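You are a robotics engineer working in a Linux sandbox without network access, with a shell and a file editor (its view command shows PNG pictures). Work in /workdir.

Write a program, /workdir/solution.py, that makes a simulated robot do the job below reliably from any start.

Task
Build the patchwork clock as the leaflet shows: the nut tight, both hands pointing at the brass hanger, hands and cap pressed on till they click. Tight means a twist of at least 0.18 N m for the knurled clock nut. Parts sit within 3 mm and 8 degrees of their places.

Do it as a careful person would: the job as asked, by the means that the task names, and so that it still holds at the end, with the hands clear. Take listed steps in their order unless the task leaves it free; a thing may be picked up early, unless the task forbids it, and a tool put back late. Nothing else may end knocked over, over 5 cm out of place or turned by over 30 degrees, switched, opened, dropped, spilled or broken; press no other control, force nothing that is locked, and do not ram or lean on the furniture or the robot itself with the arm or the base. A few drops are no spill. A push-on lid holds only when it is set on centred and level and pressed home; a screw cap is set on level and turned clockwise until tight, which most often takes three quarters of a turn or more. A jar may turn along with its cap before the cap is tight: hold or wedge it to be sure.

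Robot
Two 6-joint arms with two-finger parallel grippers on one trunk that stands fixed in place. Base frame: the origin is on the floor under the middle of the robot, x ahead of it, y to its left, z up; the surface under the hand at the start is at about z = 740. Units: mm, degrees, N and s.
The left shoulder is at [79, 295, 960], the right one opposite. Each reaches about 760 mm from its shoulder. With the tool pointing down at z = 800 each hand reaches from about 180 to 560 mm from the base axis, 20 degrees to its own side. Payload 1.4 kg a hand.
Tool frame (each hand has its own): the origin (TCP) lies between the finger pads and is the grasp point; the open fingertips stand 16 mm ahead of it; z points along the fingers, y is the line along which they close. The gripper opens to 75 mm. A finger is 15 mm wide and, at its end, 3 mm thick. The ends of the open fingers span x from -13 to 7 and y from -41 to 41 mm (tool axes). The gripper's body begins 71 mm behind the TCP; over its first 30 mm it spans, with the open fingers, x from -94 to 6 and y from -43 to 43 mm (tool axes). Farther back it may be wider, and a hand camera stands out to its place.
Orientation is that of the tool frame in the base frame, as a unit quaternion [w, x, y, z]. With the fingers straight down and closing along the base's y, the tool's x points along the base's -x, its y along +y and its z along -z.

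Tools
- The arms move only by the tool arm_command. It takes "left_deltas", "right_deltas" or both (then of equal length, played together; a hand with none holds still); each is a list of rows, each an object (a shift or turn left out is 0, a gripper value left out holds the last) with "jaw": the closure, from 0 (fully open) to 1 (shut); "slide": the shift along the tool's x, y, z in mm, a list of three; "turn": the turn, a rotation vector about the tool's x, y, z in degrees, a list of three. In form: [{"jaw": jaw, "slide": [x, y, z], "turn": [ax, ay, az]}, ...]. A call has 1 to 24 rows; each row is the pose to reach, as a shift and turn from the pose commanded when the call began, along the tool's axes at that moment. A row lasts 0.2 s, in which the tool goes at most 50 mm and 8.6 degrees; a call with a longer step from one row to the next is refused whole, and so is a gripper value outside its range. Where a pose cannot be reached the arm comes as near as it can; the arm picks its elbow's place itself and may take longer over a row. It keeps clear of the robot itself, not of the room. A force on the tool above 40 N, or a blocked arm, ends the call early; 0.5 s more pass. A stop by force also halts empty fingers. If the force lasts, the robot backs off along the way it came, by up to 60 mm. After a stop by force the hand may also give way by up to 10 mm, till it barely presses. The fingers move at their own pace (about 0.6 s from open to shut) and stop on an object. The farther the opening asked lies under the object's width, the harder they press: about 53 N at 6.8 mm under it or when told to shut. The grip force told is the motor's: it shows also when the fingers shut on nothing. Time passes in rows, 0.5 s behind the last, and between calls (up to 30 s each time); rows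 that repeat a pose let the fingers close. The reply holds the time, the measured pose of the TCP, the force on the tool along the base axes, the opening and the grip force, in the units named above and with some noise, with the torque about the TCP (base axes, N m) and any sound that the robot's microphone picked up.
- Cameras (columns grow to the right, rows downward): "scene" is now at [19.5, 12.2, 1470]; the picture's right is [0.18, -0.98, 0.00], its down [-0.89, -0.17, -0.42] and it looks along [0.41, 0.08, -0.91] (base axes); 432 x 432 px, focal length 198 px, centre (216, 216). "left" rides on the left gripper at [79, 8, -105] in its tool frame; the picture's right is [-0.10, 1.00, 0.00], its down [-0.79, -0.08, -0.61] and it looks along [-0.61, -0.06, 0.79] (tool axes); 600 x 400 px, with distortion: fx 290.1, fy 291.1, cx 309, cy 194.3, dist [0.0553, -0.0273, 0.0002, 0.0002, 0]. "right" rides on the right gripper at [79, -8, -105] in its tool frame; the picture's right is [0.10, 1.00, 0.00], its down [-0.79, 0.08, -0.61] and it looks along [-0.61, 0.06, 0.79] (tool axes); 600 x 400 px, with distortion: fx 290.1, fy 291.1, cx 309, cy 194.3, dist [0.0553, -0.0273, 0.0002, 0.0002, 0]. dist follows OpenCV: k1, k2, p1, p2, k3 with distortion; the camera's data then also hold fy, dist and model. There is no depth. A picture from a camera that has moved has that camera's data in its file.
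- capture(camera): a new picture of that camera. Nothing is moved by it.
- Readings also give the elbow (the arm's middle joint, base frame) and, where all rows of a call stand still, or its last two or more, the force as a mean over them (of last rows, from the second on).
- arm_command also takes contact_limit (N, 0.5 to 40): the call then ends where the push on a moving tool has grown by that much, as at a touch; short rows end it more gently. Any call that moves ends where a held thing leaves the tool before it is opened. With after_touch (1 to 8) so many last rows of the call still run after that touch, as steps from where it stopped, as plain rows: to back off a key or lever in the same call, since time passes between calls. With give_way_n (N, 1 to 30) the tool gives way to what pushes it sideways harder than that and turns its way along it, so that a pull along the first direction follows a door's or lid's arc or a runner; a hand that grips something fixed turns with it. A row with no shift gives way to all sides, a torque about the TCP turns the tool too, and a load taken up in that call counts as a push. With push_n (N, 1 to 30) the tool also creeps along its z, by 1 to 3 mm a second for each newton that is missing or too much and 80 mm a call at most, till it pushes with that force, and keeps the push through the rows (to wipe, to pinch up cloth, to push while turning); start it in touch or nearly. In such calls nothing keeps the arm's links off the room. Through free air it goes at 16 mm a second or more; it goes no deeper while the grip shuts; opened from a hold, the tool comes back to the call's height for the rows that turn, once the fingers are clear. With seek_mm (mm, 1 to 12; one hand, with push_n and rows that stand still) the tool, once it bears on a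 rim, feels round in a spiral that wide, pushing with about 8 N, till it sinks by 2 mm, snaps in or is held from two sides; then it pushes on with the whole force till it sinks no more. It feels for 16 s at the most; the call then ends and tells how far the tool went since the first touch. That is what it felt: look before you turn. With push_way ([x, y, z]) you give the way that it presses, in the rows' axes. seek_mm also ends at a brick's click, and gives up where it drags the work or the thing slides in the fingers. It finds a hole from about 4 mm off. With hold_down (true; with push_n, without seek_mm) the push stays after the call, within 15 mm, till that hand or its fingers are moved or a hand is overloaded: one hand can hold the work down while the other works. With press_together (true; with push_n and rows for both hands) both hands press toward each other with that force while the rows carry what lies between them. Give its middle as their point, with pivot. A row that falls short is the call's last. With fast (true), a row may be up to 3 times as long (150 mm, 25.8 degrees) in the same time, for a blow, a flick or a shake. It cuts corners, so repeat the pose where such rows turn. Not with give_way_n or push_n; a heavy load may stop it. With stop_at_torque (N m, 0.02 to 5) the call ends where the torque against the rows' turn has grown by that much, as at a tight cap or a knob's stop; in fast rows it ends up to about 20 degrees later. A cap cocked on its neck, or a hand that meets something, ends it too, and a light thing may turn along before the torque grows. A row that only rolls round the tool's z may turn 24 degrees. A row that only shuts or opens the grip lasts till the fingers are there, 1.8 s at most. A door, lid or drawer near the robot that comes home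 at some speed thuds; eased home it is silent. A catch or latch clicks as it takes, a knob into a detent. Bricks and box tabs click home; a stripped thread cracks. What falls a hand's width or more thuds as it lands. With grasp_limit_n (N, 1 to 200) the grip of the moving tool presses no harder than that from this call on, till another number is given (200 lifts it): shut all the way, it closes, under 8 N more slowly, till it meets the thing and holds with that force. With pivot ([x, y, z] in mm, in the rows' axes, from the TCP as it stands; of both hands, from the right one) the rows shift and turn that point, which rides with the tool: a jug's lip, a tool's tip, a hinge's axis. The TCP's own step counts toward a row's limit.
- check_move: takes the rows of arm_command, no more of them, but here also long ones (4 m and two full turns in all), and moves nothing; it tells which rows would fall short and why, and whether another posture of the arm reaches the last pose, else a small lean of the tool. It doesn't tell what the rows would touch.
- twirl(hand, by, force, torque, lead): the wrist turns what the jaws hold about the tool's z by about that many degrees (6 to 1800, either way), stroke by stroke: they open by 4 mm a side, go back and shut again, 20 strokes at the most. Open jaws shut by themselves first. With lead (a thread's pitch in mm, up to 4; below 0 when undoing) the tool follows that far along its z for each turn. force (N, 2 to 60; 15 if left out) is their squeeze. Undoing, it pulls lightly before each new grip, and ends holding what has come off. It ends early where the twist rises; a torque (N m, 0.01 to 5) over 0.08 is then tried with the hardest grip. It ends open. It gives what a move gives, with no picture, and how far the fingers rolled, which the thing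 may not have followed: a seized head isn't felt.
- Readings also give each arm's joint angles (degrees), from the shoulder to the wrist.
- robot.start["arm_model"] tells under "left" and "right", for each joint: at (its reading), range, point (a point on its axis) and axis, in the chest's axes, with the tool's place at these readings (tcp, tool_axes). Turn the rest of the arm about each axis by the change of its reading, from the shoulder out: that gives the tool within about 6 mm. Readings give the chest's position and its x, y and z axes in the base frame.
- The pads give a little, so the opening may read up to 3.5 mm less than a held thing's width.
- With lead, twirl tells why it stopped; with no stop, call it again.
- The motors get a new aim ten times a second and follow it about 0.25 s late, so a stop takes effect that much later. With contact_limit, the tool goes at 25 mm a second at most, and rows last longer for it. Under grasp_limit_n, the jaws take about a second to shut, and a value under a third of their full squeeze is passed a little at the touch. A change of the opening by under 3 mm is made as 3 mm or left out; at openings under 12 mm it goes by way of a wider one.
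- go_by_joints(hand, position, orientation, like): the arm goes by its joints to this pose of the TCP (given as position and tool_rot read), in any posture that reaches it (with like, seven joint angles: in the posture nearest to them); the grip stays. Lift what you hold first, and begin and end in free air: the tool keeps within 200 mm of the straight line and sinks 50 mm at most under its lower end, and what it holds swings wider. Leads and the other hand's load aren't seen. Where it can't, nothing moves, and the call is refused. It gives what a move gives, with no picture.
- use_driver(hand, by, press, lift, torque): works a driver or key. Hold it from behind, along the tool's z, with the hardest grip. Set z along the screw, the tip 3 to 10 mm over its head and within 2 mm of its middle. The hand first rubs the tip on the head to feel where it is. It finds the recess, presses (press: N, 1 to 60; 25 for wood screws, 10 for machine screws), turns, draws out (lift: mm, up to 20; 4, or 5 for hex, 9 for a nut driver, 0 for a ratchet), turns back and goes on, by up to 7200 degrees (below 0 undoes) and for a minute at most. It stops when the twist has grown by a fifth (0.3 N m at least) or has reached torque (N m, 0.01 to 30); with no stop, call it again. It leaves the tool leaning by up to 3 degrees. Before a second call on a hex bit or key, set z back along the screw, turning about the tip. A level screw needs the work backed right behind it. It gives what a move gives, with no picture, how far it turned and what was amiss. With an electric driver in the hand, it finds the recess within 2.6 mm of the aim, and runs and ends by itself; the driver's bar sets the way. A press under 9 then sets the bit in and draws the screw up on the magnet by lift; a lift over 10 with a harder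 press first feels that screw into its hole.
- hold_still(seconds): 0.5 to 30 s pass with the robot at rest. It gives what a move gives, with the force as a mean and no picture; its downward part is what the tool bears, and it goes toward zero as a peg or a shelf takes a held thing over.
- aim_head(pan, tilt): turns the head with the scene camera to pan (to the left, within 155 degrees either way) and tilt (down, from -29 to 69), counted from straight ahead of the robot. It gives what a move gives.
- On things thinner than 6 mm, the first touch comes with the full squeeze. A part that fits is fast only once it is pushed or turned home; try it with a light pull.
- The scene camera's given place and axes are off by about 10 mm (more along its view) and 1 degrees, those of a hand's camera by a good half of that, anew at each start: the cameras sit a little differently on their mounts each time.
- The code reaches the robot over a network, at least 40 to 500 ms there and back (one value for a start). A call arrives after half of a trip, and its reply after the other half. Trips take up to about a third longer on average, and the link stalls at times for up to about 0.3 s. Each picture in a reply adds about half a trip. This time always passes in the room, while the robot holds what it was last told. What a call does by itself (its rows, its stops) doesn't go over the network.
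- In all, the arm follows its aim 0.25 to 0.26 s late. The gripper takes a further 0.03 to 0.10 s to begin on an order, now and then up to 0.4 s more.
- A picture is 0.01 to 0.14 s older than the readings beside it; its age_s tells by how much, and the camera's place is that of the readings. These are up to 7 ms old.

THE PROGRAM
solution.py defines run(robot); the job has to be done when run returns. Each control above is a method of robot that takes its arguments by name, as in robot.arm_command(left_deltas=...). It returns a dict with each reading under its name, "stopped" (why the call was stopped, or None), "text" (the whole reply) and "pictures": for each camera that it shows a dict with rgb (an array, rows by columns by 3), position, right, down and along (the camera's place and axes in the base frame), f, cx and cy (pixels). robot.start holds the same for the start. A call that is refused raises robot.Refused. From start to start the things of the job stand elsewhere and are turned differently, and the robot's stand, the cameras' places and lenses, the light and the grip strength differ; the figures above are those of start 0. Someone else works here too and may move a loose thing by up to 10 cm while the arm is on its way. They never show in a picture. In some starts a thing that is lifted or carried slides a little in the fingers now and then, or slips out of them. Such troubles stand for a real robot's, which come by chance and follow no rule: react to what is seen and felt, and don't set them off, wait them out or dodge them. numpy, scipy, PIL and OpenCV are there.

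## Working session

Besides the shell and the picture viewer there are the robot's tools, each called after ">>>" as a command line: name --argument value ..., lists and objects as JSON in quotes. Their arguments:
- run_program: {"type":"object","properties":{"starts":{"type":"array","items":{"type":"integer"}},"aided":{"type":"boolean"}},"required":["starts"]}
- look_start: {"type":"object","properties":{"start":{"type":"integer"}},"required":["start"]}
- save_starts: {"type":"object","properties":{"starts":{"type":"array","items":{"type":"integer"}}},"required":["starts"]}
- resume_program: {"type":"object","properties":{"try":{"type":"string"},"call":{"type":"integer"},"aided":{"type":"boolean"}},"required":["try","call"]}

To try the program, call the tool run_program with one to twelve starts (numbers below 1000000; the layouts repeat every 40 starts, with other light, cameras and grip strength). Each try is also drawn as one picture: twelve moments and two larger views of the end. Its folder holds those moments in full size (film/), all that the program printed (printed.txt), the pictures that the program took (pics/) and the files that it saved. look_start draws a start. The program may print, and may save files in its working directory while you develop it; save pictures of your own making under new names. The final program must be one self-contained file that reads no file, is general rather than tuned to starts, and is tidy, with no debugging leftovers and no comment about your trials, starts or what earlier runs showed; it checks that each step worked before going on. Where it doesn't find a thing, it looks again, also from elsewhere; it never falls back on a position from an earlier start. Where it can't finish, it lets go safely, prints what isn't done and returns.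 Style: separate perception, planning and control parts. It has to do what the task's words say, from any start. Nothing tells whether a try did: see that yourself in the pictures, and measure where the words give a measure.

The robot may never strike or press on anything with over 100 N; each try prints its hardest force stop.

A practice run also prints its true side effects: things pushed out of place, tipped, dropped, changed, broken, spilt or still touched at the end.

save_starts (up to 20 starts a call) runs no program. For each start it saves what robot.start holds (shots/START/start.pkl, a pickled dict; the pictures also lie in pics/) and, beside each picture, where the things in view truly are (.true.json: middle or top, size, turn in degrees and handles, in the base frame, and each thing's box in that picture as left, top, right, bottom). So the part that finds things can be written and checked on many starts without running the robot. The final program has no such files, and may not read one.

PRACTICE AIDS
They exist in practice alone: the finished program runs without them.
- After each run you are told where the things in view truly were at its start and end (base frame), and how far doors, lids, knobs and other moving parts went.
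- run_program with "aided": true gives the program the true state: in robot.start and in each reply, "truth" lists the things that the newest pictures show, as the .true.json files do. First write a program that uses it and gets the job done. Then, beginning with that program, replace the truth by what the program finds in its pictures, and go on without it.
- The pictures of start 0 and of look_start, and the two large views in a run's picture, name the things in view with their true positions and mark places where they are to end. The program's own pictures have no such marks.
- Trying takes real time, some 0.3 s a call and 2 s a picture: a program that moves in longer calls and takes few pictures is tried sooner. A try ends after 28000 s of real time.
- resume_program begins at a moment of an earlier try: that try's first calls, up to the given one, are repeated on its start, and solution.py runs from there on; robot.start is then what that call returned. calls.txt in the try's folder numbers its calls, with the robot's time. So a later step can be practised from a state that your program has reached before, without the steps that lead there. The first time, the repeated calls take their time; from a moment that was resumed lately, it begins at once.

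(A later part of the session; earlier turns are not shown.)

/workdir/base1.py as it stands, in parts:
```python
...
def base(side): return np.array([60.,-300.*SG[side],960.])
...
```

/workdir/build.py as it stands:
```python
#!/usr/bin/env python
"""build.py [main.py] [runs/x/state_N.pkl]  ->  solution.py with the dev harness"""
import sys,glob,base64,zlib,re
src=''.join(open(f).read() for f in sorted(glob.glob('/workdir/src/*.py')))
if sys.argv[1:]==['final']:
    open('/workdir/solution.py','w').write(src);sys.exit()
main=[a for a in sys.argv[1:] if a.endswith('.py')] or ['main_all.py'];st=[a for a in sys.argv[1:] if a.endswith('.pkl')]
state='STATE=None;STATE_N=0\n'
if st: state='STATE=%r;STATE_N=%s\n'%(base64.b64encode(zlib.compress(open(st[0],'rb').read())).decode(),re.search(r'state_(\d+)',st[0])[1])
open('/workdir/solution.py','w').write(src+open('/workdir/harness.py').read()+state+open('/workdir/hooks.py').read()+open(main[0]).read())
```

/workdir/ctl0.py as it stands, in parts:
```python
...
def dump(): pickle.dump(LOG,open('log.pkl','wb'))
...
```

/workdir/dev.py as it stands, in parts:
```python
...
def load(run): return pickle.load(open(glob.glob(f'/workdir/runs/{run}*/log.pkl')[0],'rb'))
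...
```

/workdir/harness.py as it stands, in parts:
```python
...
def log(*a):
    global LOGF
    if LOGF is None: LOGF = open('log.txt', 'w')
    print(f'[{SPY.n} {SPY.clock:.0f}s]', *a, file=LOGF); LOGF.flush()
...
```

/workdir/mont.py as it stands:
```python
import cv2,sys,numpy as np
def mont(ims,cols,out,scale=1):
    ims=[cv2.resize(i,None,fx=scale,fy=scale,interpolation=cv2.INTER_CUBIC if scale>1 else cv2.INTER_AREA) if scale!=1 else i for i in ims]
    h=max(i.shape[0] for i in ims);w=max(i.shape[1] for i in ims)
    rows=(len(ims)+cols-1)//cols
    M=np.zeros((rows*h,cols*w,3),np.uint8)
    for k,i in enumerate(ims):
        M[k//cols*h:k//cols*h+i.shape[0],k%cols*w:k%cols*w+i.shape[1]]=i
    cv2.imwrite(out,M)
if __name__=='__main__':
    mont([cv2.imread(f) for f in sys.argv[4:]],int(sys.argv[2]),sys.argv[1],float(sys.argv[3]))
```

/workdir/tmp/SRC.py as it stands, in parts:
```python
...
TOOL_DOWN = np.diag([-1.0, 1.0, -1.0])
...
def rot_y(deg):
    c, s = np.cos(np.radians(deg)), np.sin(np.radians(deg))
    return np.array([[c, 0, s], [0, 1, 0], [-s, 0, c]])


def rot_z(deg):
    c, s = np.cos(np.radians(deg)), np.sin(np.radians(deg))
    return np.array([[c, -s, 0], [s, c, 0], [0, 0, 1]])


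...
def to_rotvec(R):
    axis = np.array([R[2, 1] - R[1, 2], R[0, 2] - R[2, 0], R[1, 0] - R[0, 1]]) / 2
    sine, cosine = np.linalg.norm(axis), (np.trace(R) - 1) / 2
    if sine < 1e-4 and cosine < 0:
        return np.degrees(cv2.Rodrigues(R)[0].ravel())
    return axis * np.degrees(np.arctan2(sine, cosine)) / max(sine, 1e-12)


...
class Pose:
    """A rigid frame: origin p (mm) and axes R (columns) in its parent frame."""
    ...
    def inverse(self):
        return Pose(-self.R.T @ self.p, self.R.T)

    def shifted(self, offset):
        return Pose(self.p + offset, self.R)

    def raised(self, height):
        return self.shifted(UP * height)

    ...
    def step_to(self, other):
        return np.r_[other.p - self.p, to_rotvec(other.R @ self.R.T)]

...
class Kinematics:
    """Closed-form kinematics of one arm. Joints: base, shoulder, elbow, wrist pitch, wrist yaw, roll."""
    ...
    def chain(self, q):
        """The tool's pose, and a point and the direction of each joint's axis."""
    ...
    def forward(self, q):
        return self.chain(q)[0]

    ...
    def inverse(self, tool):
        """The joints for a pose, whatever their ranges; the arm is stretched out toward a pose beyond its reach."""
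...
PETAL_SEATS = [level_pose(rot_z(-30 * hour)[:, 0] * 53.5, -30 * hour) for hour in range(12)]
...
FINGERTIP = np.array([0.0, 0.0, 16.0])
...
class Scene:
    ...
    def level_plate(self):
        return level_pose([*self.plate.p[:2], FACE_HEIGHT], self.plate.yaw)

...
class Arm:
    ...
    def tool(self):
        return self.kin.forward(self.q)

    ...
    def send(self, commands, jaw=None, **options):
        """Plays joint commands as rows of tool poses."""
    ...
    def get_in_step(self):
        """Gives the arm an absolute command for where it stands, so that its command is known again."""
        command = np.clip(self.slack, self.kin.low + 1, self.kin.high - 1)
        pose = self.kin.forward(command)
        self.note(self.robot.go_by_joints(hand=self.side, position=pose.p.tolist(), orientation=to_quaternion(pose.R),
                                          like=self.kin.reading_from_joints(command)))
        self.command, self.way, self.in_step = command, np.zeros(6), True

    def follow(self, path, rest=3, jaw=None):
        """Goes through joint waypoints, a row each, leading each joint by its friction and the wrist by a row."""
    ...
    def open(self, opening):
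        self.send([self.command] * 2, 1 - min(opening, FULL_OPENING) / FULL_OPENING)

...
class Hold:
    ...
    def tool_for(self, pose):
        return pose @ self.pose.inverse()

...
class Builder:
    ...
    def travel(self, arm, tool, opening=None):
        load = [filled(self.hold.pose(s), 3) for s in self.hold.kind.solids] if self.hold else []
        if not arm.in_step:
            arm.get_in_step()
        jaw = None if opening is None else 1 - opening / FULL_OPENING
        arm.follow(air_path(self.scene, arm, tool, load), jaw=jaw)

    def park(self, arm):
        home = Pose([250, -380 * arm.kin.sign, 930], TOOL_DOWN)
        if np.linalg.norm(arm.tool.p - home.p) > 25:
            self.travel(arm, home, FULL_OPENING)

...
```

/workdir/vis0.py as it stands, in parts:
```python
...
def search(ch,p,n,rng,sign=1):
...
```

```bash
cd /workdir && grep -v "    fit\|  hold" runs/011_start7/log.txt | cut -c1-420 | head -70
```

```text
[80 198s]   travel miss left [-1.1  -0.65 -0.07  0.13  0.09 -0.28]
[81 198s]   plate [-1.94 -2.37  1.22 -0.17 -0.1  -0.34]
[81 198s]  on seat [-0.83 -1.24 28.71] rv[-0.37  0.06  0.26]
[82 201s]    line miss [ 1.21  0.78  0.31  0.12 -0.08  0.18] F [0.91 0.34 2.39]
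[83 201s]   plate [-0.28  0.22 -0.01 -0.03  0.02  0.04]
[83 201s]  on seat [ 0.51 -0.53 11.25] rv[-0.13  0.2   0.34]
[84 203s]    line miss [ 0.6   0.09  0.97  0.02 -0.25  0.24] F [ 0.83 -0.06  3.  ]
[85 203s]   plate [ 0.22 -0.16  0.05 -0.07 -0.02  0.05]
[85 203s]  on seat [ 1.57 -0.14  7.37] rv[-0.25  0.21  0.07]
[85 203s] TRUTH [('clock', [395.0, 75.0, 777.0], -90.0, 0), ('red f', [325.0, 74.0, 776.0], 90.0, 1)]
[86 216s]   TEXT arm_command stopped in row 2 (left hand): it sank and bears again, or is held from two sides; the commanded pose is now the measured one the left tool went since the first touch: [0.4, 1.5, -5.6] | stopped in row 2 (left hand): it sank and bears again, or is held from two sides; the commanded pose is now the measured one
[86 216s] SEEK (2, 0) 3 12.199999999999989 [0.52 0.57 5.73]
[87 216s]   plate [ 0.47  1.96  0.22  0.06 -0.01  0.08]
[87 216s]  on seat [ 0.13 -1.22  2.08] rv[ 1.66  1.56 -0.67]
[87 216s] TRUTH [('clock', [394.0, 75.0, 777.0], -90.0, 0), ('red f', [326.0, 75.0, 771.0], 88.0, 1)]
[90 219s]   plate [-2.45 -0.06  0.28  0.03  0.03 -0.99]
[90 219s]  on seat [ 3.8  -4.02 24.93] rv[ 0.3   0.   -0.22]
[91 222s]    line miss [-0.29  0.89 -0.09 -0.01  0.07  0.32] F [-4.16  4.01  0.97]
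[92 222s]   plate [-0.18 -0.67 -0.28  0.05 -0.06 -0.04]
[92 222s]  on seat [ 0.18  0.54 11.24] rv[-0.09 -0.    0.69]
[93 225s]    line miss [ 2.01 -2.25  1.52 -0.17 -0.28  0.33] F [-3.67  3.21  1.29]
[94 225s]   plate [-0.13 -0.31 -0.09 -0.09  0.04 -0.12]
[94 225s]  on seat [-2.26  4.23  8.02] rv[0.03 0.31 0.33]
[94 225s] TRUTH [('clock', [393.0, 76.0, 777.0], -91.0, 0), ('red f', [326.0, 72.0, 777.0], 89.0, 1)]
[95 243s]   TEXT arm_command None the left tool went since the first touch: [0.1, 0.0, 0.5]
[95 243s] SEEK (0, 2) 3 18.099999999999994 [-1.47  1.38  5.93]
[96 243s]   plate [ 1.08  2.72 -0.31  0.18  0.03  0.4 ]
[96 243s]  on seat [-3.37  5.47  8.12] rv[ 2.76  2.52 -1.31]
[96 243s] TRUTH [('clock', [393.0, 76.0, 777.0], -91.0, 0), ('red f', [327.0, 71.0, 777.0], 87.0, 3)]
[99 246s]   plate [-0.55 -1.28  0.52 -0.15  0.   -0.11]
[99 246s]  on seat [ 9.33 -4.7  20.41] rv[ 0.21 -1.22 -1.49]
[100 249s]    line miss [-2.09 -0.07 -0.76 -0.07  0.24 -0.13] F [-5.14  3.01  0.97]
[101 249s]   plate [ 0.84  0.39 -0.19 -0.02 -0.07  0.13]
[101 249s]  on seat [ 1.11 -1.41 10.41] rv[-0.06 -0.2  -0.03]
[102 251s]    line miss [ 2.18 -3.06  2.46 -0.08 -0.46  0.02] F [-3.7   1.32  1.67]
[103 251s]   plate [ 0.14  0.44 -0.09  0.07 -0.01 -0.04]
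[103 251s]  on seat [-4.29  1.45  9.13] rv[0.07 0.49 0.14]
[103 251s] TRUTH [('clock', [393.0, 76.0, 777.0], -91.0, 0), ('red f', [328.0, 74.0, 778.0], 88.0, 1)]
[104 270s]   TEXT arm_command None the left tool went since the first touch: [0.1, -0.1, 0.7]
[104 270s] SEEK (-2, -2) 3 18.099999999999994 [-1.12  1.04  6.  ]
[105 270s]   plate [-0.35  0.02 -0.32  0.03  0.08 -0.02]
[105 270s]  on seat [-6.03  2.4   8.16] rv[1.14 3.17 0.01]
[105 270s] TRUTH [('clock', [393.0, 76.0, 777.0], -91.0, 0), ('red f', [330.0, 74.0, 777.0], 88.0, 3)]
[108 273s]   plate [-0.78 -0.79  0.54 -0.06  0.03 -0.1 ]
[108 273s]  on seat [ 5.08 -8.13 20.12] rv[-1.15 -0.31 -0.12]
[109 276s]    line miss [ 1.85 -0.51  1.06 -0.07 -0.49 -0.03] F [-0.87  0.58  2.51]
[110 276s]   plate [ 0.18 -0.2  -0.16 -0.07 -0.02  0.  ]
[110 276s]  on seat [-0.84 -1.63 12.24] rv[-0.03  0.54  0.07]
[111 278s]    line miss [ 0.42 -0.26  0.22  0.19 -0.14  0.3 ] F [ 0.16 -0.03  3.19]
[112 278s]   plate [-0.32 -0.12 -0.27  0.02  0.04  0.  ]
[112 278s]  on seat [ 0.25 -1.89  6.94] rv[-0.32  0.13  0.2 ]
[112 278s] TRUTH [('clock', [393.0, 76.0, 777.0], -91.0, 0), ('red f', [324.0, 78.0, 776.0], 89.0, 1)]
[113 296s]   TEXT arm_command None the left tool went since the first touch: [-0.2, 0.1, -0.5]
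[113 296s] SEEK (1, -2) 6 18.100000000000023 [-0.57  0.84  8.59]
[114 296s]   plate [ 0.85  1.7  -0.16  0.14 -0.07  0.08]
[114 296s]  on seat [-0.13 -0.51  1.48] rv[2.11 1.23 1.23]
[114 296s] TRUTH [('clock', [392.0, 76.0, 777.0], -91.0, 0), ('red f', [324.0, 77.0, 770.0], 89.0, 1)]
[117 300s] TROUBLE in sight_plate the plate is not where it was
[117 300s] Traceback (most recent call last):
  File "solution.py", line 1618, in run
    main(B)
    ~~~~^^^
  File "solution.py", line 1639, in main
    arm.get_in_step();b.observe()
                      ~~~~~~~~~^^
  File "solution.py", line 1571, in w
    try: r = f(*a, **k)
             ~^^^^^^^^^
  File "solution.py", line 1371, in observe
    self.sight_plate(view, near)
```

```bash
cd /workdir && cat > main2.py <<'EOF'
def main(b):
    hold,arm,scene=b.hold,b.hold.arm,b.scene
    rng=np.random.default_rng(0)
    for seat in (PETAL_SEATS[6],PETAL_SEATS[0]):
        if seat is PETAL_SEATS[0]: tool=arm.tool.shifted([110,-20,0])
        else: tool=hold.tool_for(scene.level_plate@seat.raised(70))
        b.travel(arm,tool)
        q0=arm.kin.inverse(tool)-arm.kin.offsets
        for name,d,shape in (('step.4',np.array([.2,.4,.4,-.5,.4,.4]),(0,0,1,1,1,1)),('ramp.7',np.array([.3,.6,.6,-.9,.6,.6]),(0,0,.5,1,1,1,1)),('step1',np.array([.4,.9,.9,-1.3,.9,.9]),(0,0,1,1,1,1))):
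            E=[];Q=[]
            for i in range(7):
                g=q0+(rng.uniform(-.12,.12,6) if i>1 else 0)
                w=np.sign(d);fr=arm.FRICTION
                back=g-d-w*fr;fin=g+w*fr
                arm.send([back if s==0 else fin-d*(1-s) for s in shape])
                E.append(arm.kin.forward(g).step_to(arm.kin.forward(arm.reading))[:3]);Q.append(arm.reading-g)
            E=np.array(E);Q=np.array(Q);log(name,'mean',E.mean(0),'sd',E.std(0),'same',E[1]-E[0],'q',Q.mean(0),Q.std(0));log(str(E-E.mean(0)).replace('\n',''))
EOF
./build.py main2.py runs/010_start7/state_79.pkl
```

```text
(no output)
```

>>> resume_program --try "runs/010_start7" --call 79

```text
start 7: the program ran to its end; ended at 284 s after 44 calls; force stops 0; side effects: dp petal is still touched; dp petal does not stay where it was left; picture: runs/012_start7/film.png
truly, at the start (base frame, mm): clock back plate middle [395.0, 75.0, 777.0], turned -90.0 degrees; red fabric petal middle [364.0, 242.0, 746.0], turned 121.0 degrees; yellow fabric petal middle [265.0, 241.0, 746.0], turned 11.0 degrees; green fabric petal middle [308.0, -185.0, 746.0], turned -2.0 degrees; blue fabric petal middle [214.0, 539.0, 746.0], turned -158.0 degrees; purple fabric petal middle [196.0, 109.0, 746.0], turned 51.0 degrees; pink fabric petal middle [557.0, -175.0, 746.0], turned 39.0 degrees; red fabric petal middle [211.0, 321.0, 746.0], turned -95.0 degrees; yellow fabric petal middle [456.0, -434.0, 746.0], turned -57.0 degrees; green fabric petal middle [435.0, 480.0, 746.0], turned 29.0 degrees; blue fabric petal middle [291.0, -73.0, 746.0], turned -45.0 degrees; purple fabric petal middle [575.0, -289.0, 746.0], turned 53.0 degrees; pink fabric petal middle [255.0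, 430.0, 746.0], turned -141.0 degrees; centre medallion middle [413.0, 385.0, 744.0], turned -135.0 degrees; knurled clock nut middle [319.0, 345.0, 744.0], turned -4.0 degrees; short hour hand middle [230.0, -236.0, 743.0], turned -57.0 degrees
truly, at the end (base frame, mm): clock back plate middle [395.0, 75.0, 777.0], turned -90.0 degrees; red fabric petal middle [435.0, 55.0, 833.0], turned 90.0 degrees; yellow fabric petal middle [265.0, 241.0, 746.0], turned 11.0 degrees; green fabric petal middle [308.0, -185.0, 746.0], turned -2.0 degrees; blue fabric petal middle [214.0, 539.0, 746.0], turned -158.0 degrees; purple fabric petal middle [196.0, 109.0, 746.0], turned 51.0 degrees; pink fabric petal middle [557.0, -175.0, 746.0], turned 39.0 degrees; red fabric petal middle [211.0, 321.0, 746.0], turned -95.0 degrees; yellow fabric petal middle [456.0, -434.0, 746.0], turned -57.0 degrees; blue fabric petal middle [291.0, -73.0, 746.0], turned -45.0 degrees; purple fabric petal middle [575.0, -289.0, 746.0], turned 53.0 degrees; knurled clock nut middle [319.0, 345.0, 744.0], turned -4.0 degrees; short hour hand middle [230.0, -236.0, 743.0], turned -57.0 degrees; long minute hand middle [311.0, -327.0, 743.0], turned 115.0 degrees; clock shaft cap middle [348.0, -253.0, 745.0], turned 38.0 degrees; clock leaflet middle [697.0, 212.0, 873.0], turned -90.0 degrees
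calls 123 clock 283.6 cpu 0
```

```bash
cd /workdir && cut -c1-420 runs/012_start7/log.txt | head -70
```

```text
[80 197s]   travel miss left [ 0.66 -1.71  0.7  -0.3  -0.22 -0.04]
[87 211s] step.4 mean [-0.04  2.06 -1.68] sd [0.37 0.45 0.42] same [-1.13  0.59 -0.99] q [0.17 0.17 0.16 0.01 0.19 0.1 ] [0.04 0.1  0.12 0.16 0.06 0.12]
[87 211s] [[ 0.54  0.04  0.35] [-0.59  0.63 -0.63] [-0.07 -0.1  -0.31] [-0.17  0.17 -0.17] [-0.26 -0.02 -0.25] [ 0.48  0.24  0.41] [ 0.08 -0.97  0.59]]
[94 225s] ramp.7 mean [-0.55  1.58 -1.83] sd [0.34 0.66 0.45] same [ 1.01 -0.51  0.06] q [ 0.1   0.17  0.2  -0.02  0.1   0.13] [0.09 0.12 0.21 0.25 0.13 0.13]
[94 225s] [[-0.77  0.28  0.29] [ 0.24 -0.23  0.34] [ 0.11  1.16 -0.86] [ 0.26  0.18  0.16] [ 0.26 -0.86  0.33] [ 0.05  0.32 -0.52] [-0.16 -0.85  0.27]]
[101 239s] step1 mean [-0.28  0.78 -1.25] sd [0.43 0.44 0.55] same [-0.28  0.25  0.41] q [ 0.03  0.29 -0.1   0.2   0.1   0.06] [0.05 0.13 0.23 0.24 0.05 0.16]
[101 239s] [[-0.2   0.3  -0.28] [-0.48  0.56  0.13] [ 0.23 -0.36  0.32] [ 0.92 -0.4   0.34] [ 0.06  0.04  0.41] [-0.22 -0.64  0.32] [-0.31  0.51 -1.24]]
[102 242s]   travel miss left [ 0.2  -0.42  1.6   0.11 -0.19 -0.18]
[109 256s] step.4 mean [-0.08  1.8  -1.6 ] sd [0.76 0.71 0.68] same [-0.82  0.18 -1.68] q [ 0.16  0.05  0.29 -0.13  0.07  0.11] [0.07 0.1  0.21 0.25 0.06 0.13]
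[109 256s] [[ 1.32 -0.99  1.5 ] [ 0.5  -0.81 -0.18] [-0.86 -0.08 -0.9 ] [ 0.29  0.97 -0.31] [-1.09  0.25  0.18] [-0.22  0.93 -0.13] [ 0.07 -0.27 -0.15]]
[116 270s] ramp.7 mean [-0.72  1.55 -2.14] sd [0.66 0.38 0.76] same [-0.57  0.01 -1.28] q [ 0.08  0.15  0.23 -0.03  0.12 -0.  ] [0.07 0.07 0.15 0.11 0.15 0.11]
[116 270s] [[ 0.78 -0.18  0.63] [ 0.21 -0.17 -0.65] [-0.13  0.81 -0.42] [-1.39 -0.14 -0.88] [-0.2   0.19 -0.02] [ 0.06 -0.   -0.16] [ 0.67 -0.5   1.5 ]]
[123 284s] step1 mean [-0.28  0.46 -1.45] sd [0.58 0.27 1.22] same [-0.44 -0.07 -0.25] q [ 0.02  0.    0.34 -0.32  0.02  0.05] [0.06 0.09 0.25 0.24 0.15 0.17]
[123 284s] [[-0.11  0.27 -0.71] [-0.55  0.21 -0.96] [ 0.78 -0.34  0.71] [-1.01 -0.08 -2.19] [ 0.4   0.24  1.23] [ 0.01  0.14  0.59] [ 0.48 -0.44  1.33]]
[123 284s] CHECKPOINT 123 end
```

```bash
cd /workdir && cat > main2.py <<'EOF'
def main(b):
    rng=np.random.default_rng(0);out=[]
    for arm in b.arms:
        arm.get_in_step()
        arm.follow([arm.kin.inverse(Pose([380,-280*arm.kin.sign,880],TOOL_DOWN))])
        org=arm.kin.forward(arm.command).inverse()
        for i in range(130 if arm.side=='left' else 50):
            az=rng.uniform(-75,65)*-arm.kin.sign;roll=rng.uniform(-110,110);lean=rng.uniform(0,40);z=rng.uniform(750,900)
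            Rm=rot_z(az+roll)@rot_y(-lean)@TOOL_DOWN
            P=[Pose(np.r_[arm.kin.base[:2],z]+rot_z(az)[:,0]*r,Rm) for r in range(340,109,-10)]
            rows=[{'slide':(org@p).p.tolist(),'turn':to_rotvec((org@p).R).tolist()} for p in P]
            try: r=SPY.robot.check_move(**{arm.side+'_deltas':rows});txt=r['text']
            except SPY.Refused as e: txt='REFUSED '+str(e)
            out.append((arm.side,az,roll,lean,z,[(p.p,p.R) for p in P],txt))
            if i==0: log(r)
        b.park(arm) if 0 else arm.follow([arm.kin.inverse(Pose([250,-380*arm.kin.sign,930],TOOL_DOWN))])
    pickle.dump(out,open('cm.pkl','wb'))
EOF
./build.py main2.py
```

```text
(no output)
```

>>> run_program --starts '[7]' --aided true

```text
start 7: the program ran to its end; ended at 50 s after 186 calls; force stops 0; side effects: none; picture: runs/013_start7/film.png
truly, at the start (base frame, mm): clock back plate middle [395.0, 75.0, 777.0], turned -90.0 degrees; red fabric petal middle [364.0, 242.0, 746.0], turned 121.0 degrees; yellow fabric petal middle [265.0, 241.0, 746.0], turned 11.0 degrees; green fabric petal middle [308.0, -185.0, 746.0], turned -2.0 degrees; blue fabric petal middle [214.0, 539.0, 746.0], turned -158.0 degrees; purple fabric petal middle [196.0, 109.0, 746.0], turned 51.0 degrees; pink fabric petal middle [557.0, -175.0, 746.0], turned 39.0 degrees; red fabric petal middle [211.0, 321.0, 746.0], turned -95.0 degrees; yellow fabric petal middle [456.0, -434.0, 746.0], turned -57.0 degrees; green fabric petal middle [435.0, 480.0, 746.0], turned 29.0 degrees; blue fabric petal middle [291.0, -73.0, 746.0], turned -45.0 degrees; purple fabric petal middle [575.0, -289.0, 746.0], turned 53.0 degrees; pink fabric petal middle [255.0, 430.0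, 746.0], turned -141.0 degrees; centre medallion middle [413.0, 385.0, 744.0], turned -135.0 degrees; knurled clock nut middle [319.0, 345.0, 744.0], turned -4.0 degrees; short hour hand middle [230.0, -236.0, 743.0], turned -57.0 degrees
truly, at the end (base frame, mm): clock back plate middle [395.0, 75.0, 777.0], turned -90.0 degrees; red fabric petal middle [364.0, 242.0, 746.0], turned 121.0 degrees; yellow fabric petal middle [265.0, 241.0, 746.0], turned 11.0 degrees; green fabric petal middle [308.0, -185.0, 746.0], turned -2.0 degrees; blue fabric petal middle [214.0, 539.0, 746.0], turned -158.0 degrees; purple fabric petal middle [196.0, 109.0, 746.0], turned 51.0 degrees; pink fabric petal middle [557.0, -175.0, 746.0], turned 39.0 degrees; red fabric petal middle [211.0, 321.0, 746.0], turned -95.0 degrees; yellow fabric petal middle [456.0, -434.0, 746.0], turned -57.0 degrees; green fabric petal middle [435.0, 480.0, 746.0], turned 29.0 degrees; blue fabric petal middle [291.0, -73.0, 746.0], turned -45.0 degrees; purple fabric petal middle [575.0, -289.0, 746.0], turned 53.0 degrees; pink fabric petal middle [255.0, 430.0, 746.0], turned -141.0 degrees; centre medallion middle [413.0, 385.0, 744.0], turned -135.0 degrees; knurled clock nut middle [319.0, 345.0, 744.0], turned -4.0 degrees; short hour hand middle [230.0, -236.0, 743.0], turned -57.0 degrees
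calls 6 clock 49.5 cpu 1
```

```bash
cd /workdir && cut -c1-900 runs/013_start7/log.txt | head -2; python - <<'EOF'
from dev import *
L=pickle.load(open('runs/013_start7/cm.pkl','rb'))
for l in L[:6]: print(np.round(l[1:5]),l[6][:330])
EOF
```

```text
[2 4s] {'stopped': None, 'text': "left hand would fall short: row 17, 18, 19, 20, 21, 22, 23, 24 (row 17: the arm would meet the robot's body; short by 6.0 mm and 0.0 degrees; no clear posture reaches the last pose from here)", 'left hand would fall short': "row 17, 18, 19, 20, 21, 22, 23, 24 (row 17: the arm would meet the robot's body; short by 6.0 mm and 0.0 degrees; no clear posture reaches the last pose from here)", 'truth': [{'name': 'clock back plate', 'centre': [395.0, 75.0, 777.0], 'size': [188.0, 218.0, 74.0], 'yaw': -90.0, 'tilt': 0, 'foot_top_z': [740.0, 814.0]}, {'name': 'red fabric petal', 'centre': [364.0, 242.0, 746.0], 'size': [37.0, 59.0, 12.0], 'yaw': 121.0, 'tilt': 0, 'foot_top_z': [740.0, 752.0]}, {'name': 'yellow fabric petal', 'centre': [265.0, 241.0, 746.0], 'size': [37.0, 59.0, 12.0], 'yaw': 11.0, 'tilt': 0, 'foot_top_z': [740.0, 752.0]}, {'name': 'green fabric p
[5 37s] {'stopped': None, 'text': "right hand would fall short: row 15, 16, 17, 18, 19, 20, 21, 22, 23, 24 (row 15: the arm would meet the robot's body; short by 8.0 mm and 0.0 degrees; no clear posture reaches the last pose from here)", 'right hand would fall short': "row 15, 16, 17, 18, 19, 20, 21, 22, 23, 24 (row 15: the arm would meet the robot's body; short by 8.0 mm and 0.0 degrees; no clear posture reaches the last pose from here)", 'truth': [{'name': 'clock back plate', 'centre': [395.0, 75.0, 777.0], 'size': [188.0, 218.0, 74.0], 'yaw': -90.0, 'tilt': 0, 'foot_top_z': [740.0, 814.0]}, {'name': 'red fabric petal', 'centre': [364.0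, 242.0, 746.0], 'size': [37.0, 59.0, 12.0], 'yaw': 121.0, 'tilt': 0, 'foot_top_z': [740.0, 752.0]}, {'name': 'yellow fabric petal', 'centre': [265.0, 241.0, 746.0], 'size': [37.0, 59.0, 12.0], 'yaw': 11.0, 'tilt': 0, 'foot_top_z': [740.0, 752.0]}, {'nam
[ 14. -51.   2. 752.] left hand would fall short: row 17, 18, 19, 20, 21, 22, 23, 24 (row 17: the arm would meet the robot's body; short by 6.0 mm and 0.0 degrees; no clear posture reaches the last pose from here)
[ 39.  91.  24. 859.] left hand would fall short: row 17, 18, 19, 20, 21, 22, 23, 24 (row 17: the arm would meet the robot's body; short by 6.0 mm and 0.0 degrees; no clear posture reaches the last pose from here)
[  1.  96.  33. 750.] left hand would fall short: row 19, 20, 21, 22, 23, 24 (row 19: the arm would meet the robot's body; short by 13.0 mm and 0.0 degrees; no clear posture reaches the last pose from here)
[  45. -103.   29.  776.] left hand would fall short: row 13, 14, 15, 16, 17, 18, 19, 20, 21, 22, 23, 24 (row 13: the arm would meet the robot's body; short by 8.0 mm and 0.0 degrees; no clear posture reaches the last pose from here)
[ 46.   9.  12. 813.] left hand would fall short: row 19, 20, 21, 22, 23, 24 (row 19: the arm would meet the robot's body; short by 13.0 mm and 0.0 degrees; no clear posture reaches the last pose from here)
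[-71. -83.  27. 847.] left hand would fall short: row 1, 2, 3, 4, 5, 6, 7, 8, 9, 10, 11, 12, 13, 14, 15, 16, 17, 18, 19, 20, 21, 22, 23, 24 (row 1: the arm would meet the robot's body; short by 63.0 mm and 27.0 degrees; no clear posture reaches the last pose from here)
```

```bash
cd /workdir && cat > t9.py <<'EOF'
from dev import *
L=pickle.load(open('runs/013_start7/cm.pkl','rb'))
out=[]
for side,az,roll,lean,z,P,txt in L:
    k=Kinematics(side);m=re.search(r'\(row (\d+): ([^;]*); short by ([\d.]+)',txt)
    if not m: out.append((side,az*-k.sign,roll*-k.sign,lean,z,0,'ok',None,P));continue
    row=int(m[1]);r=350-10*row+float(m[3]);i=max(row-2,0)
    out.append((side,az*-k.sign,roll*-k.sign,lean,z,r,m[2][-12:]+(' row1' if row==1 else ''),k.inverse(Pose(*P[i])),P))
if __name__=='__main__':
  for o in sorted(out,key=lambda o:o[2]):
    if o[5]>175: print(o[0][0],np.round(o[1:6]),o[6],o[7].round())
EOF
python t9.py
```

```text
l [ -18. -110.   30.  878.  337.] he shoulder) [-11.  26.   6.  72. -26. 120.]
l [  26. -106.   30.  827.  270.] he shoulder) [ 35.  18.  32.  55. -27. 119.]
l [ -65. -106.   23.  779.  409.] he other arm row1 [-61.  33.  20.  45. -22. 112.]
l [  45. -103.   29.  776.  228.] robot's body [ 55.  18.  47.  37. -27. 115.]
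l [ 50. -99.   8. 845. 213.] robot's body [45. -6. 51. 45. -8. 94.]
r [ 53. -97.  32. 768. 233.] robot's body [ -65.   20.   48.   34.   30. -113.]
l [ 48. -97.  13. 773. 230.] robot's body [ 47.  12.  54.  25. -13.  96.]
l [ 55. -95.  34. 760. 232.] robot's body [ 68.  22.  48.  32. -32. 112.]
l [ 30. -91.  17. 810. 194.] robot's body [ 32.  -1.  57.  35. -17.  93.]
l [ 48. -91.  28. 868. 199.] robot's body [ 59.  -7.  47.  56. -28. 104.]
l [ 62. -86.  18. 809. 218.] robot's body [ 64.   3.  53.  34. -18.  89.]
l [-71. -83.  27. 847. 403.] robot's body row1 [-65.  21.  21.  48. -27.  89.]
l [ 57. -82.  35. 759. 230.] robot's body [ 72.  19.  54.  22. -34.  98.]
l [ 53. -82.   3. 761. 232.] robot's body [45. 17. 53. 19. -3. 73.]
l [-39. -76.  28. 877. 179.] robot's body [-26. -18.  53.  54. -28.  88.]
l [-30. -69.  27. 779. 198.] robot's body [-20.   3.  64.  17. -26.  78.]
l [-69. -67.  38. 774. 410.] robot's body row1 [-58.  27.  35.  19. -37.  76.]
r [ 28. -65.  24. 770. 189.] robot's body [-36.   3.  68.  12.  22. -71.]
l [ -1. -60.  31. 776. 178.] robot's body [ 14.  -2.  72.  11. -30.  73.]
r [-14. -58.  25. 799. 180.] robot's body [  6. -10.  69.  20.  22. -64.]
l [-39. -57.  36. 784. 215.] robot's body [-24.   3.  66.   9. -34.  68.]
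l [ 14. -51.   2. 752. 186.] robot's body [ 6. 16. 59. 14. -1. 43.]
r [-74. -49.  27. 849. 432.] robot's body row1 [ 69.  13.  32.  28.  21. -50.]
l [-58. -47.  23. 833. 350.] he other arm row1 [-54.  16.  31.  27. -18.  47.]
l [ 37. -39.  32. 784. 224.] robot's body [ 46.   0.  69.  -1. -23.  44.]
l [-24. -37.  38. 780. 198.] robot's body [ -9.  -6.  79.  -8. -29.  46.]
l [ 65. -33.   7. 809. 203.] robot's body [61.  2. 55. 28. -3. 29.]
l [-63. -32.  21. 814. 360.] robot's body row1 [-62.  18.  33.  21. -11.  32.]
l [ 40. -22.  12. 792. 181.] robot's body [39. -3. 65. 17. -4. 21.]
r [ 48. -22.  32. 778. 269.] robot's body [-53.   8.  64. -10.  14. -24.]
r [  4. -21.  34. 820. 236.] robot's body [-10. -12.  69.   2.  15. -24.]
l [-24. -18.  22. 767. 228.] robot's body [-23.   7.  65.  -3.  -7.  19.]
l [ 43. -17.  39. 896. 195.] robot's body [ 52. -43.  66.  30. -16.  20.]
r [-34. -16.   6. 752. 208.] robot's body [ 35.  17.  55.  12.   1. -14.]
l [-27. -15.  39. 834. 180.] robot's body [-18. -43.  80.  16. -15.  20.]
l [ 30. -13.  24. 769. 284.] robot's body [32. 16. 53. -2. -6. 14.]
l [ 47.  -6.  37. 865. 208.] robot's body [ 50. -35.  70.  19.  -5.   7.]
r [ 41.  -5.  38. 857. 216.] robot's body [-44. -32.  72.  12.   5.  -6.]
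l [-73.  -4.   7. 896. 405.] he other arm row1 [-74.  20.  10.  53.  -0.   3.]
l [  4.  -3.  36. 763. 260.] robot's body [  5.  10.  73. -29.  -3.   4.]
r [-14.  -3.   8. 867. 182.] robot's body [ 15. -13.  51.  43.   0.  -2.]
r [ 50.  -2.   6. 784. 182.] robot's body [-49.   4.  61.  19.   0.  -2.]
l [ 31.  -1.  21. 868. 207.] robot's body [ 31. -19.  57.  31.  -0.   1.]
l [ 48.   2.  14. 899. 185.] robot's body [ 48. -19.  48.  47.   1.  -2.]
r [ 25.   3.  40. 866. 204.] robot's body [-24. -40.  73.  17.  -3.   4.]
r [ -1.   8.   9. 863. 184.] robot's body [  1. -11.  51.  41.  -1.   7.]
l [  6.   8.  27. 864. 209.] robot's body [  4. -24.  62.  26.   4.  -9.]
l [-38.   9.  18. 890. 196.] robot's body [-38. -20.  51.  41.   3.  -9.]
r [ 50.   9.  30. 823. 211.] robot's body [-48. -20.  72.   9.  -6.  10.]
l [ 35.  13.   9. 834. 185.] robot's body [ 37.  -7.  55.  33.   2. -11.]
l [ 38.  13.  12. 812. 190.] robot's body [ 39.  -5.  60.  24.   3. -12.]
r [ 31.  14.  39. 814. 266.] robot's body [-26.  -6.  69. -12. -12.  15.]
r [ 19.  16.   5. 850. 179.] robot's body [-21.  -8.  52.  40.  -1.  13.]
r [-58.  16.  25. 807. 322.] robot's body [60. 13. 45.  9. -7. 16.]
l [ 62.  16.  39. 876. 206.] robot's body [ 54. -38.  69.  22.  15. -19.]
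l [-24.  17.  21. 803. 195.] robot's body [-26.  -9.  68.  12.   7. -17.]
l [  4.  17.   8. 829. 179.] robot's body [  5.  -7.  57.  33.   2. -15.]
r [-34.  18.  38. 819. 306.] robot's body [ 39.   3.  59.  -8. -14.  18.]
r [ 55.  18.  15. 842. 189.] robot's body [-55. -15.  59.  30.  -5.  18.]
l [ 40.  19.  19. 788. 214.] robot's body [ 39.   1.  63.   8.   6. -19.]
l [ 22.  19.  29. 828. 180.] robot's body [ 16. -30.  74.  18.  12. -22.]
l [-51.  19.  38. 857. 229.] robot's body [-58. -26.  69.  12.  16. -22.]
l [  2.  21.  34. 772. 252.] robot's body [ -3.   6.  71. -18.  14. -22.]
l [  6.  22.  38. 761. 251.] robot's body [ -2.  11.  75. -30.  18. -25.]
l [ 39.  23.  26. 887. 198.] robot's body [ 34. -28.  58.  36.  12. -25.]
l [ 35.  23.   8. 768. 200.] robot's body [ 38.  10.  59.  14.   3. -21.]
l [  1.  25.  24. 807. 179.] robot's body [ -3. -19.  73.  14.  12. -27.]
r [-31.  27.  20. 821. 176.] robot's body [ 33. -17.  67.  23. -10.  28.]
l [-60.  27.  17. 842. 391.] he other arm row1 [-60.  17.  27.  31.   8. -27.]
l [ 40.  28.  38. 805. 238.] robot's body [ 29.  -8.  73.  -7.  22. -31.]
r [-57.  29.  15. 787. 279.] robot's body [57. 15. 45. 16. -7. 29.]
l [ 47.  29.  20. 775. 229.] robot's body [ 45.   6.  62.   4.  10. -30.]
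r [-45.  32.   9. 792. 189.] robot's body [42.  1. 60. 21. -4. 29.]
l [ 21.  33.  28. 808. 185.] robot's body [ 14. -17.  72.  13.  17. -37.]
l [-64.  34.  11. 855. 423.] he other arm row1 [-63.  20.  19.  42.   6. -32.]
r [-63.  39.  37. 821. 362.] robot's body row1 [ 71.  12.  45.   6. -26.  41.]
l [ 40.  40.  33. 864. 192.] robot's body [ 27. -29.  65.  33.  26. -48.]
r [ 24.  40.  36. 790. 207.] robot's body [-11.  -6.  74.  -0. -28.  48.]
r [ 47.  40.  20. 839. 202.] robot's body [-43. -14.  60.  29. -14.  42.]
l [ 46.  44.  12. 865. 194.] robot's body [ 48. -11.  51.  42.   8. -42.]
l [-73.  47.  29. 847. 396.] robot's body row1 [-79.  12.  34.  26.  22. -49.]
l [-56.  49.  21. 797. 251.] robot's body [-59.   6.  54.  16.  16. -50.]
l [-66.  50.   4. 809. 427.] he other arm row1 [-62.  29.  18.  40.   3. -46.]
r [ 46.  50.  27. 835. 219.] robot's body [-38. -10.  59.  26. -23.  55.]
l [-69.  51.  25. 754. 444.] robot's body row1 [-73.  28.  37.  10.  20. -52.]
r [ 41.  53.   6. 780. 221.] robot's body [-46.  11.  53.  21.  -5.  48.]
r [-59.  56.  32. 818. 337.] robot's body [ 66.  17.  36.  21. -28.  59.]
l [ -4.  56.  37. 821. 207.] robot's body [-21.  -9.  65.  22.  35. -69.]
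r [-29.  56.  29. 821. 177.] robot's body [ 41. -17.  68.  28. -27.  66.]
r [-32.  59.  26. 790. 285.] robot's body [ 38.  15.  46.  18. -23.  63.]
l [-74.  60.  39. 838. 404.] robot's body row1 [-85.  15.  35.  26.  37. -67.]
l [-13.  60.  20. 778. 215.] robot's body [-17.   6.  60.  14.  18. -62.]
l [ 64.  62.  19. 813. 207.] robot's body [ 61.  -4.  59.  27.  18. -64.]
l [-12.  65.   9. 758. 191.] robot's body [ -8.  10.  64.  12.   8. -60.]
r [ -5.  66.  37. 780. 198.] robot's body [ 24.   4.  66.  16. -37.  84.]
r [-71.  69.  10. 860. 347.] robot's body row1 [69. 20. 18. 48. -9. 67.]
r [-74.  70.  17. 807. 396.] robot's body row1 [ 75.  24.  26.  34. -16.  70.]
l [ 44.  71.  16. 820. 215.] robot's body [ 44.  -1.  53.  32.  15. -71.]
l [-63.  73.  31. 786. 407.] robot's body row1 [-71.  26.  30.  28.  31. -80.]
l [-66.  74.  15. 799. 329.] robot's body [-66.  24.  28.  33.  15. -73.]
r [ 30.  74.  28. 803. 190.] robot's body [-19.  -4.  63.  29. -27.  85.]
l [-64.  83.  38. 789. 424.] robot's body row1 [-75.  30.  25.  38.  38. -95.]
l [ 34.  85.  25. 803. 203.] robot's body [ 25.   1.  58.  34.  25. -95.]
l [ -7.  86.  37. 804. 176.] robot's body [ -28.    3.   59.   40.   36. -110.]
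l [ 25.  88.  14. 786. 210.] robot's body [ 26.   5.  58.  26.  14. -87.]
l [ 39.  91.  24. 859. 186.] robot's body [  30.  -10.   51.   53.   24. -100.]
l [ 22.  91.  33. 777. 188.] robot's body [   6.   10.   59.   32.   31. -109.]
r [-58.  93.  21. 775. 383.] robot's body row1 [ 61.  31.  24.  37. -21.  97.]
r [ 61.  94.  31. 821. 221.] robot's body [-49.   6.  48.  46. -30. 109.]
l [-58.  95.  27. 874. 387.] he other arm row1 [ -64.   22.   13.   61.   27. -103.]
l [-47.  96.   4. 751. 266.] robot's body [-40.  24.  46.  21.   4. -89.]
l [ 19. 101.  37. 862. 270.] he shoulder) [   6.   15.   27.   64.   33. -119.]
l [ 51. 101.  24. 827. 220.] robot's body [  44.    4.   47.   47.   23. -110.]
l [-49. 102.  32. 822. 388.] he other arm row1 [ -57.   30.   14.   57.   30. -113.]
r [ 58. 103.   3. 754. 229.] robot's body [-67.  17.  56.  17.  -3.  94.]
l [-54. 104.  36. 873. 402.] he other arm row1 [ -64.   28.    6.   72.   32. -118.]
r [ 38. 105.  15. 821. 206.] robot's body [-38.  -0.  53.  42. -14. 106.]
r [ 42. 107.  29. 810. 241.] he shoulder) [-33.  14.  41.  48. -26. 119.]
r [-64. 108.  12. 810. 356.] robot's body row1 [ 63.  25.  23.  45. -11. 107.]
l [-20. 108.  37. 773. 346.] he shoulder) row1 [ -30.   41.   11.   57.   32. -124.]
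l [ 12. 109.  38. 819. 343.] he shoulder) row1 [   2.   36.    8.   67.   33. -125.]
```

```bash
cd /workdir && cat > t10.py <<'EOF'
from t9 import *
def pts(k,T):
    q=k.inverse(T);tool,P,A=k.chain(q)
    return {'tip':T(FINGERTIP),'cam':T([85,0,-112]),'palm':T([-44,0,-85]),'palmL':T([-44,45,-85]),'palmR':T([-44,-45,-85]),'j5':P[4],'j4':P[3]}
rows=[]
for side,az,roll,lean,z,r,why,q,P in out:
    if 'body' not in why or 'row1' in why: continue
    k=Kinematics(side);p0,Rm=P[0];u=(p0-k.base)*[1,1,0];u/=np.linalg.norm(u)
    T=Pose(np.r_[k.base[:2],z]+u*r,Rm);d=pts(k,T);m=np.array([1,-k.sign,1])
    rows.append((r,az,roll,lean,{n:v*m for n,v in d.items()}))
for r,az,roll,lean,d in sorted(rows,key=lambda o:-o[0])[:60]:
    print(np.round([r,az,roll,lean]).astype(int),*[f'{n}{d[n].round().astype(int)}' for n in ('tip','cam','palm','j5','j4')])
EOF
python t10.py
```

```text
[337 -59  56  32] tip[244  12 804] cam[104  19 867] palm[227  13 913] j5[184  15 982] j4[ 176   33 1053]
[329 -66  74  15] tip[199   0 783] cam[ 84 -15 884] palm[214   3 892] j5[193   0 971] j4[ 191    5 1045]
[322 -58  16  25] tip[234  21 792] cam[137 110 872] palm[232  23 902] j5[207  46 976] j4[ 192   72 1044]
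[306 -34  18  38] tip[324 127 806] cam[183 168 854] palm[297 135 913] j5[248 149 976] j4[ 214  176 1036]
[285 -32  59  26] tip[308 152 775] cam[190  92 853] palm[303 150 885] j5[272 133 958] j4[ 260  143 1031]
[284  30 -13  24] tip[311 446 754] cam[188 408 838] palm[311 446 865] j5[280 436 939] j4[ 256  421 1007]
[279 -57  29  15] tip[216  65 771] cam[114 118 872] palm[231  57 880] j5[212  67 959] j4[ 202   81 1031]
[269  48 -22  32] tip[248 503 764] cam[122 443 829] palm[234 496 874] j5[196 478 943] j4[ 174  450 1008]
[266 -47  96   4] tip[243 107 735] cam[183  36 857] palm[267 136 838] j5[264 132 920] j4[264 132 994]
[266  31  14  39] tip[296 444 802] cam[192 340 847] palm[274 422 908] j5[238 386 971] j4[ 197  366 1029]
[260   4  -3  36] tip[329 318 750] cam[185 317 804] palm[305 318 858] j5[257 318 923] j4[214 314 983]
[252   2  21  34] tip[320 314 759] cam[189 258 817] palm[302 306 867] j5[260 288 934] j4[222 291 998]
[251 -56  49  21] tip[206  91 782] cam[ 82 107 871] palm[211  90 892] j5[182  94 968] j4[ 173  109 1040]
[251   6  22  38] tip[318 330 748] cam[190 261 796] palm[293 317 855] j5[249 293 918] j4[207 294 979]
[238  40  28  38] tip[247 461 793] cam[191 326 840] palm[237 435 899] j5[217 388 963] j4[ 183  369 1026]
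[236   4 -21  34] tip[304 312 807] cam[169 356 865] palm[284 318 915] j5[241 332 982] j4[ 203  326 1045]
[233  53 -97  32] tip[207 479 755] cam[108 578 818] palm[196 491 864] j5[165 521 933] j4[ 171  535 1005]
[232  55 -95  34] tip[200 484 747] cam[ 92 576 806] palm[185 497 855] j5[151 526 923] j4[156 540 995]
[232  53 -82   3] tip[200 485 745] cam[120 529 868] palm[234 467 848] j5[230 469 929] j4[ 229  468 1003]
[230  48 -97  13] tip[217 467 757] cam[144 553 862] palm[230 453 865] j5[217 467 945] j4[ 219  468 1018]
[230  57 -82  35] tip[193 489 746] cam[ 64 550 803] palm[174 498 854] j5[132 518 921] j4[134 523 995]
[229  47  29  20] tip[219 472 759] cam[189 352 851] palm[220 479 869] j5[214 452 946] j4[ 198  436 1017]
[229 -51  19  38] tip[213 117 845] cam[ 89 194 893] palm[189 132 951] j5[ 146  159 1015] j4[ 124  195 1076]
[229  58 103   3] tip[181 494 738] cam[267 465 862] palm[143 507 841] j5[147 506 922] j4[147 506 996]
[ 228   45 -103   29] tip[225 455 762] cam[152 570 833] palm[219 464 872] j5[198 497 943] j4[ 207  510 1015]
[228 -24 -18  22] tip[272 202 752] cam[179 287 840] palm[275 200 862] j5[253 220 938] j4[ 229  230 1007]
[224  37 -39  32] tip[248 434 770] cam[108 440 834] palm[232 435 879] j5[189 436 948] j4[ 170  416 1017]
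[221  41  53   6] tip[226 448 764] cam[233 350 882] palm[224 480 869] j5[224 472 950] j4[ 221  468 1024]
[221  61  94  31] tip[160 497 808] cam[286 438 873] palm[173 490 917] j5[212 473 986] j4[ 220  482 1059]
[220  51 101  24] tip[194 473 813] cam[308 412 895] palm[195 473 923] j5[224 457 997] j4[ 231  464 1070]
[219  46  50  27] tip[212 464 821] cam[227 331 897] palm[213 458 931] j5[ 217  421 1003] j4[ 202  409 1075]
[218  62 -86  18] tip[168 490 794] cam[ 59 540 889] palm[178 485 904] j5[155 496 981] j4[ 155  495 1055]
[216  41  -5  38] tip[231 448 845] cam[112 362 893] palm[208 432 951] j5[ 167  402 1015] j4[ 134  371 1074]
[215 -39 -57  36] tip[227 156 771] cam[241 299 826] palm[229 179 879] j5[234 226 945] j4[ 219  232 1017]
[215  44  71  16] tip[212 454 805] cam[262 349 905] palm[206 468 914] j5[215 448 992] j4[ 210  443 1066]
[215 -13  60  20] tip[273 254 762] cam[188 164 854] palm[277 259 872] j5[258 239 949] j4[ 247  242 1022]
[214  40  19  19] tip[227 442 773] cam[163 338 867] palm[231 450 883] j5[217 427 960] j4[ 199  412 1030]
[213  50 -99   8] tip[198 462 830] cam[131 539 945] palm[217 440 936] j5[ 210  448 1016] j4[ 210  449 1090]
[211  50   9  30] tip[199 469 809] cam[128 351 877] palm[192 458 918] j5[171 423 989] j4[ 147  396 1053]
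[210  25  88  14] tip[248 393 770] cam[293 289 875] palm[241 410 879] j5[249 393 958] j4[ 248  392 1032]
[209   6   8  27] tip[275 323 850] cam[145 291 926] palm[269 321 960] j5[ 233  313 1032] j4[ 200  310 1098]
[208  47  -6  37] tip[208 459 852] cam[100 364 904] palm[190 443 959] j5[ 153  411 1025] j4[ 125  378 1084]
[208 -34 -16   6] tip[234 184 736] cam[172 258 855] palm[256 158 841] j5[251 164 922] j4[245 168 996]
[207  31  -1  21] tip[242 410 853] cam[134 346 942] palm[246 412 963] j5[ 221  397 1039] j4[ 198  383 1108]
[207  64  62  19] tip[147 491 798] cam[219 391 891] palm[142 497 908] j5[158 475 985] j4[ 153  466 1058]
[207  -4  56  37] tip[272 291 809] cam[182 179 861] palm[257 272 916] j5[227 234 981] j4[ 212  240 1054]
[207  24  40  36] tip[253 393 777] cam[191 264 831] palm[243 373 885] j5[222 330 951] j4[ 194  325 1019]
[206  62  16  39] tip[158 492 863] cam[129 348 908] palm[152 463 969] j5[ 142  412 1032] j4[ 116  377 1091]
[206  38 105  15] tip[219 429 806] cam[311 360 907] palm[206 439 914] j5[223 427 993] j4[ 227  430 1067]
[204  25   3  40] tip[253 393 854] cam[124 321 898] palm[226 377 960] j5[ 180  352 1022] j4[ 137  333 1079]
[203  65 -33   7] tip[149 484 793] cam[ 64 432 910] palm[176 501 898] j5[167 496 979] j4[ 164  489 1053]
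[203  34  85  25] tip[225 419 789] cam[290 305 868] palm[227 416 899] j5[244 386 973] j4[ 246  387 1047]
[202  47  40  20] tip[199 452 824] cam[193 328 915] palm[199 458 934] j5[ 198  430 1010] j4[ 184  417 1082]
[200  35  23   8] tip[224 418 752] cam[172 331 867] palm[240 444 858] j5[234 434 938] j4[ 227  429 1012]
[199  48 -91  28] tip[199 442 854] cam[100 535 927] palm[192 449 964] j5[ 164  475 1036] j4[ 168  482 1109]
[198 -30 -69  27] tip[230 193 765] cam[251 325 841] palm[231 199 875] j5[237 236 947] j4[ 230  238 1021]
[198  39  23  26] tip[217 431 873] cam[154 314 950] palm[215 426 983] j5[ 198  394 1056] j4[ 173  378 1123]
[198 -24 -37  38] tip[245 210 767] cam[176 338 816] palm[232 234 874] j5[209 278 938] j4[ 178  282 1005]
[198  -5  66  37] tip[262 291 767] cam[192 164 818] palm[249 268 874] j5[226 225 939] j4[ 222  227 1013]
[196 -38   9  18] tip[219 178 874] cam[115 236 970] palm[229 172 984] j5[ 207  184 1061] j4[ 190  198 1132]
```

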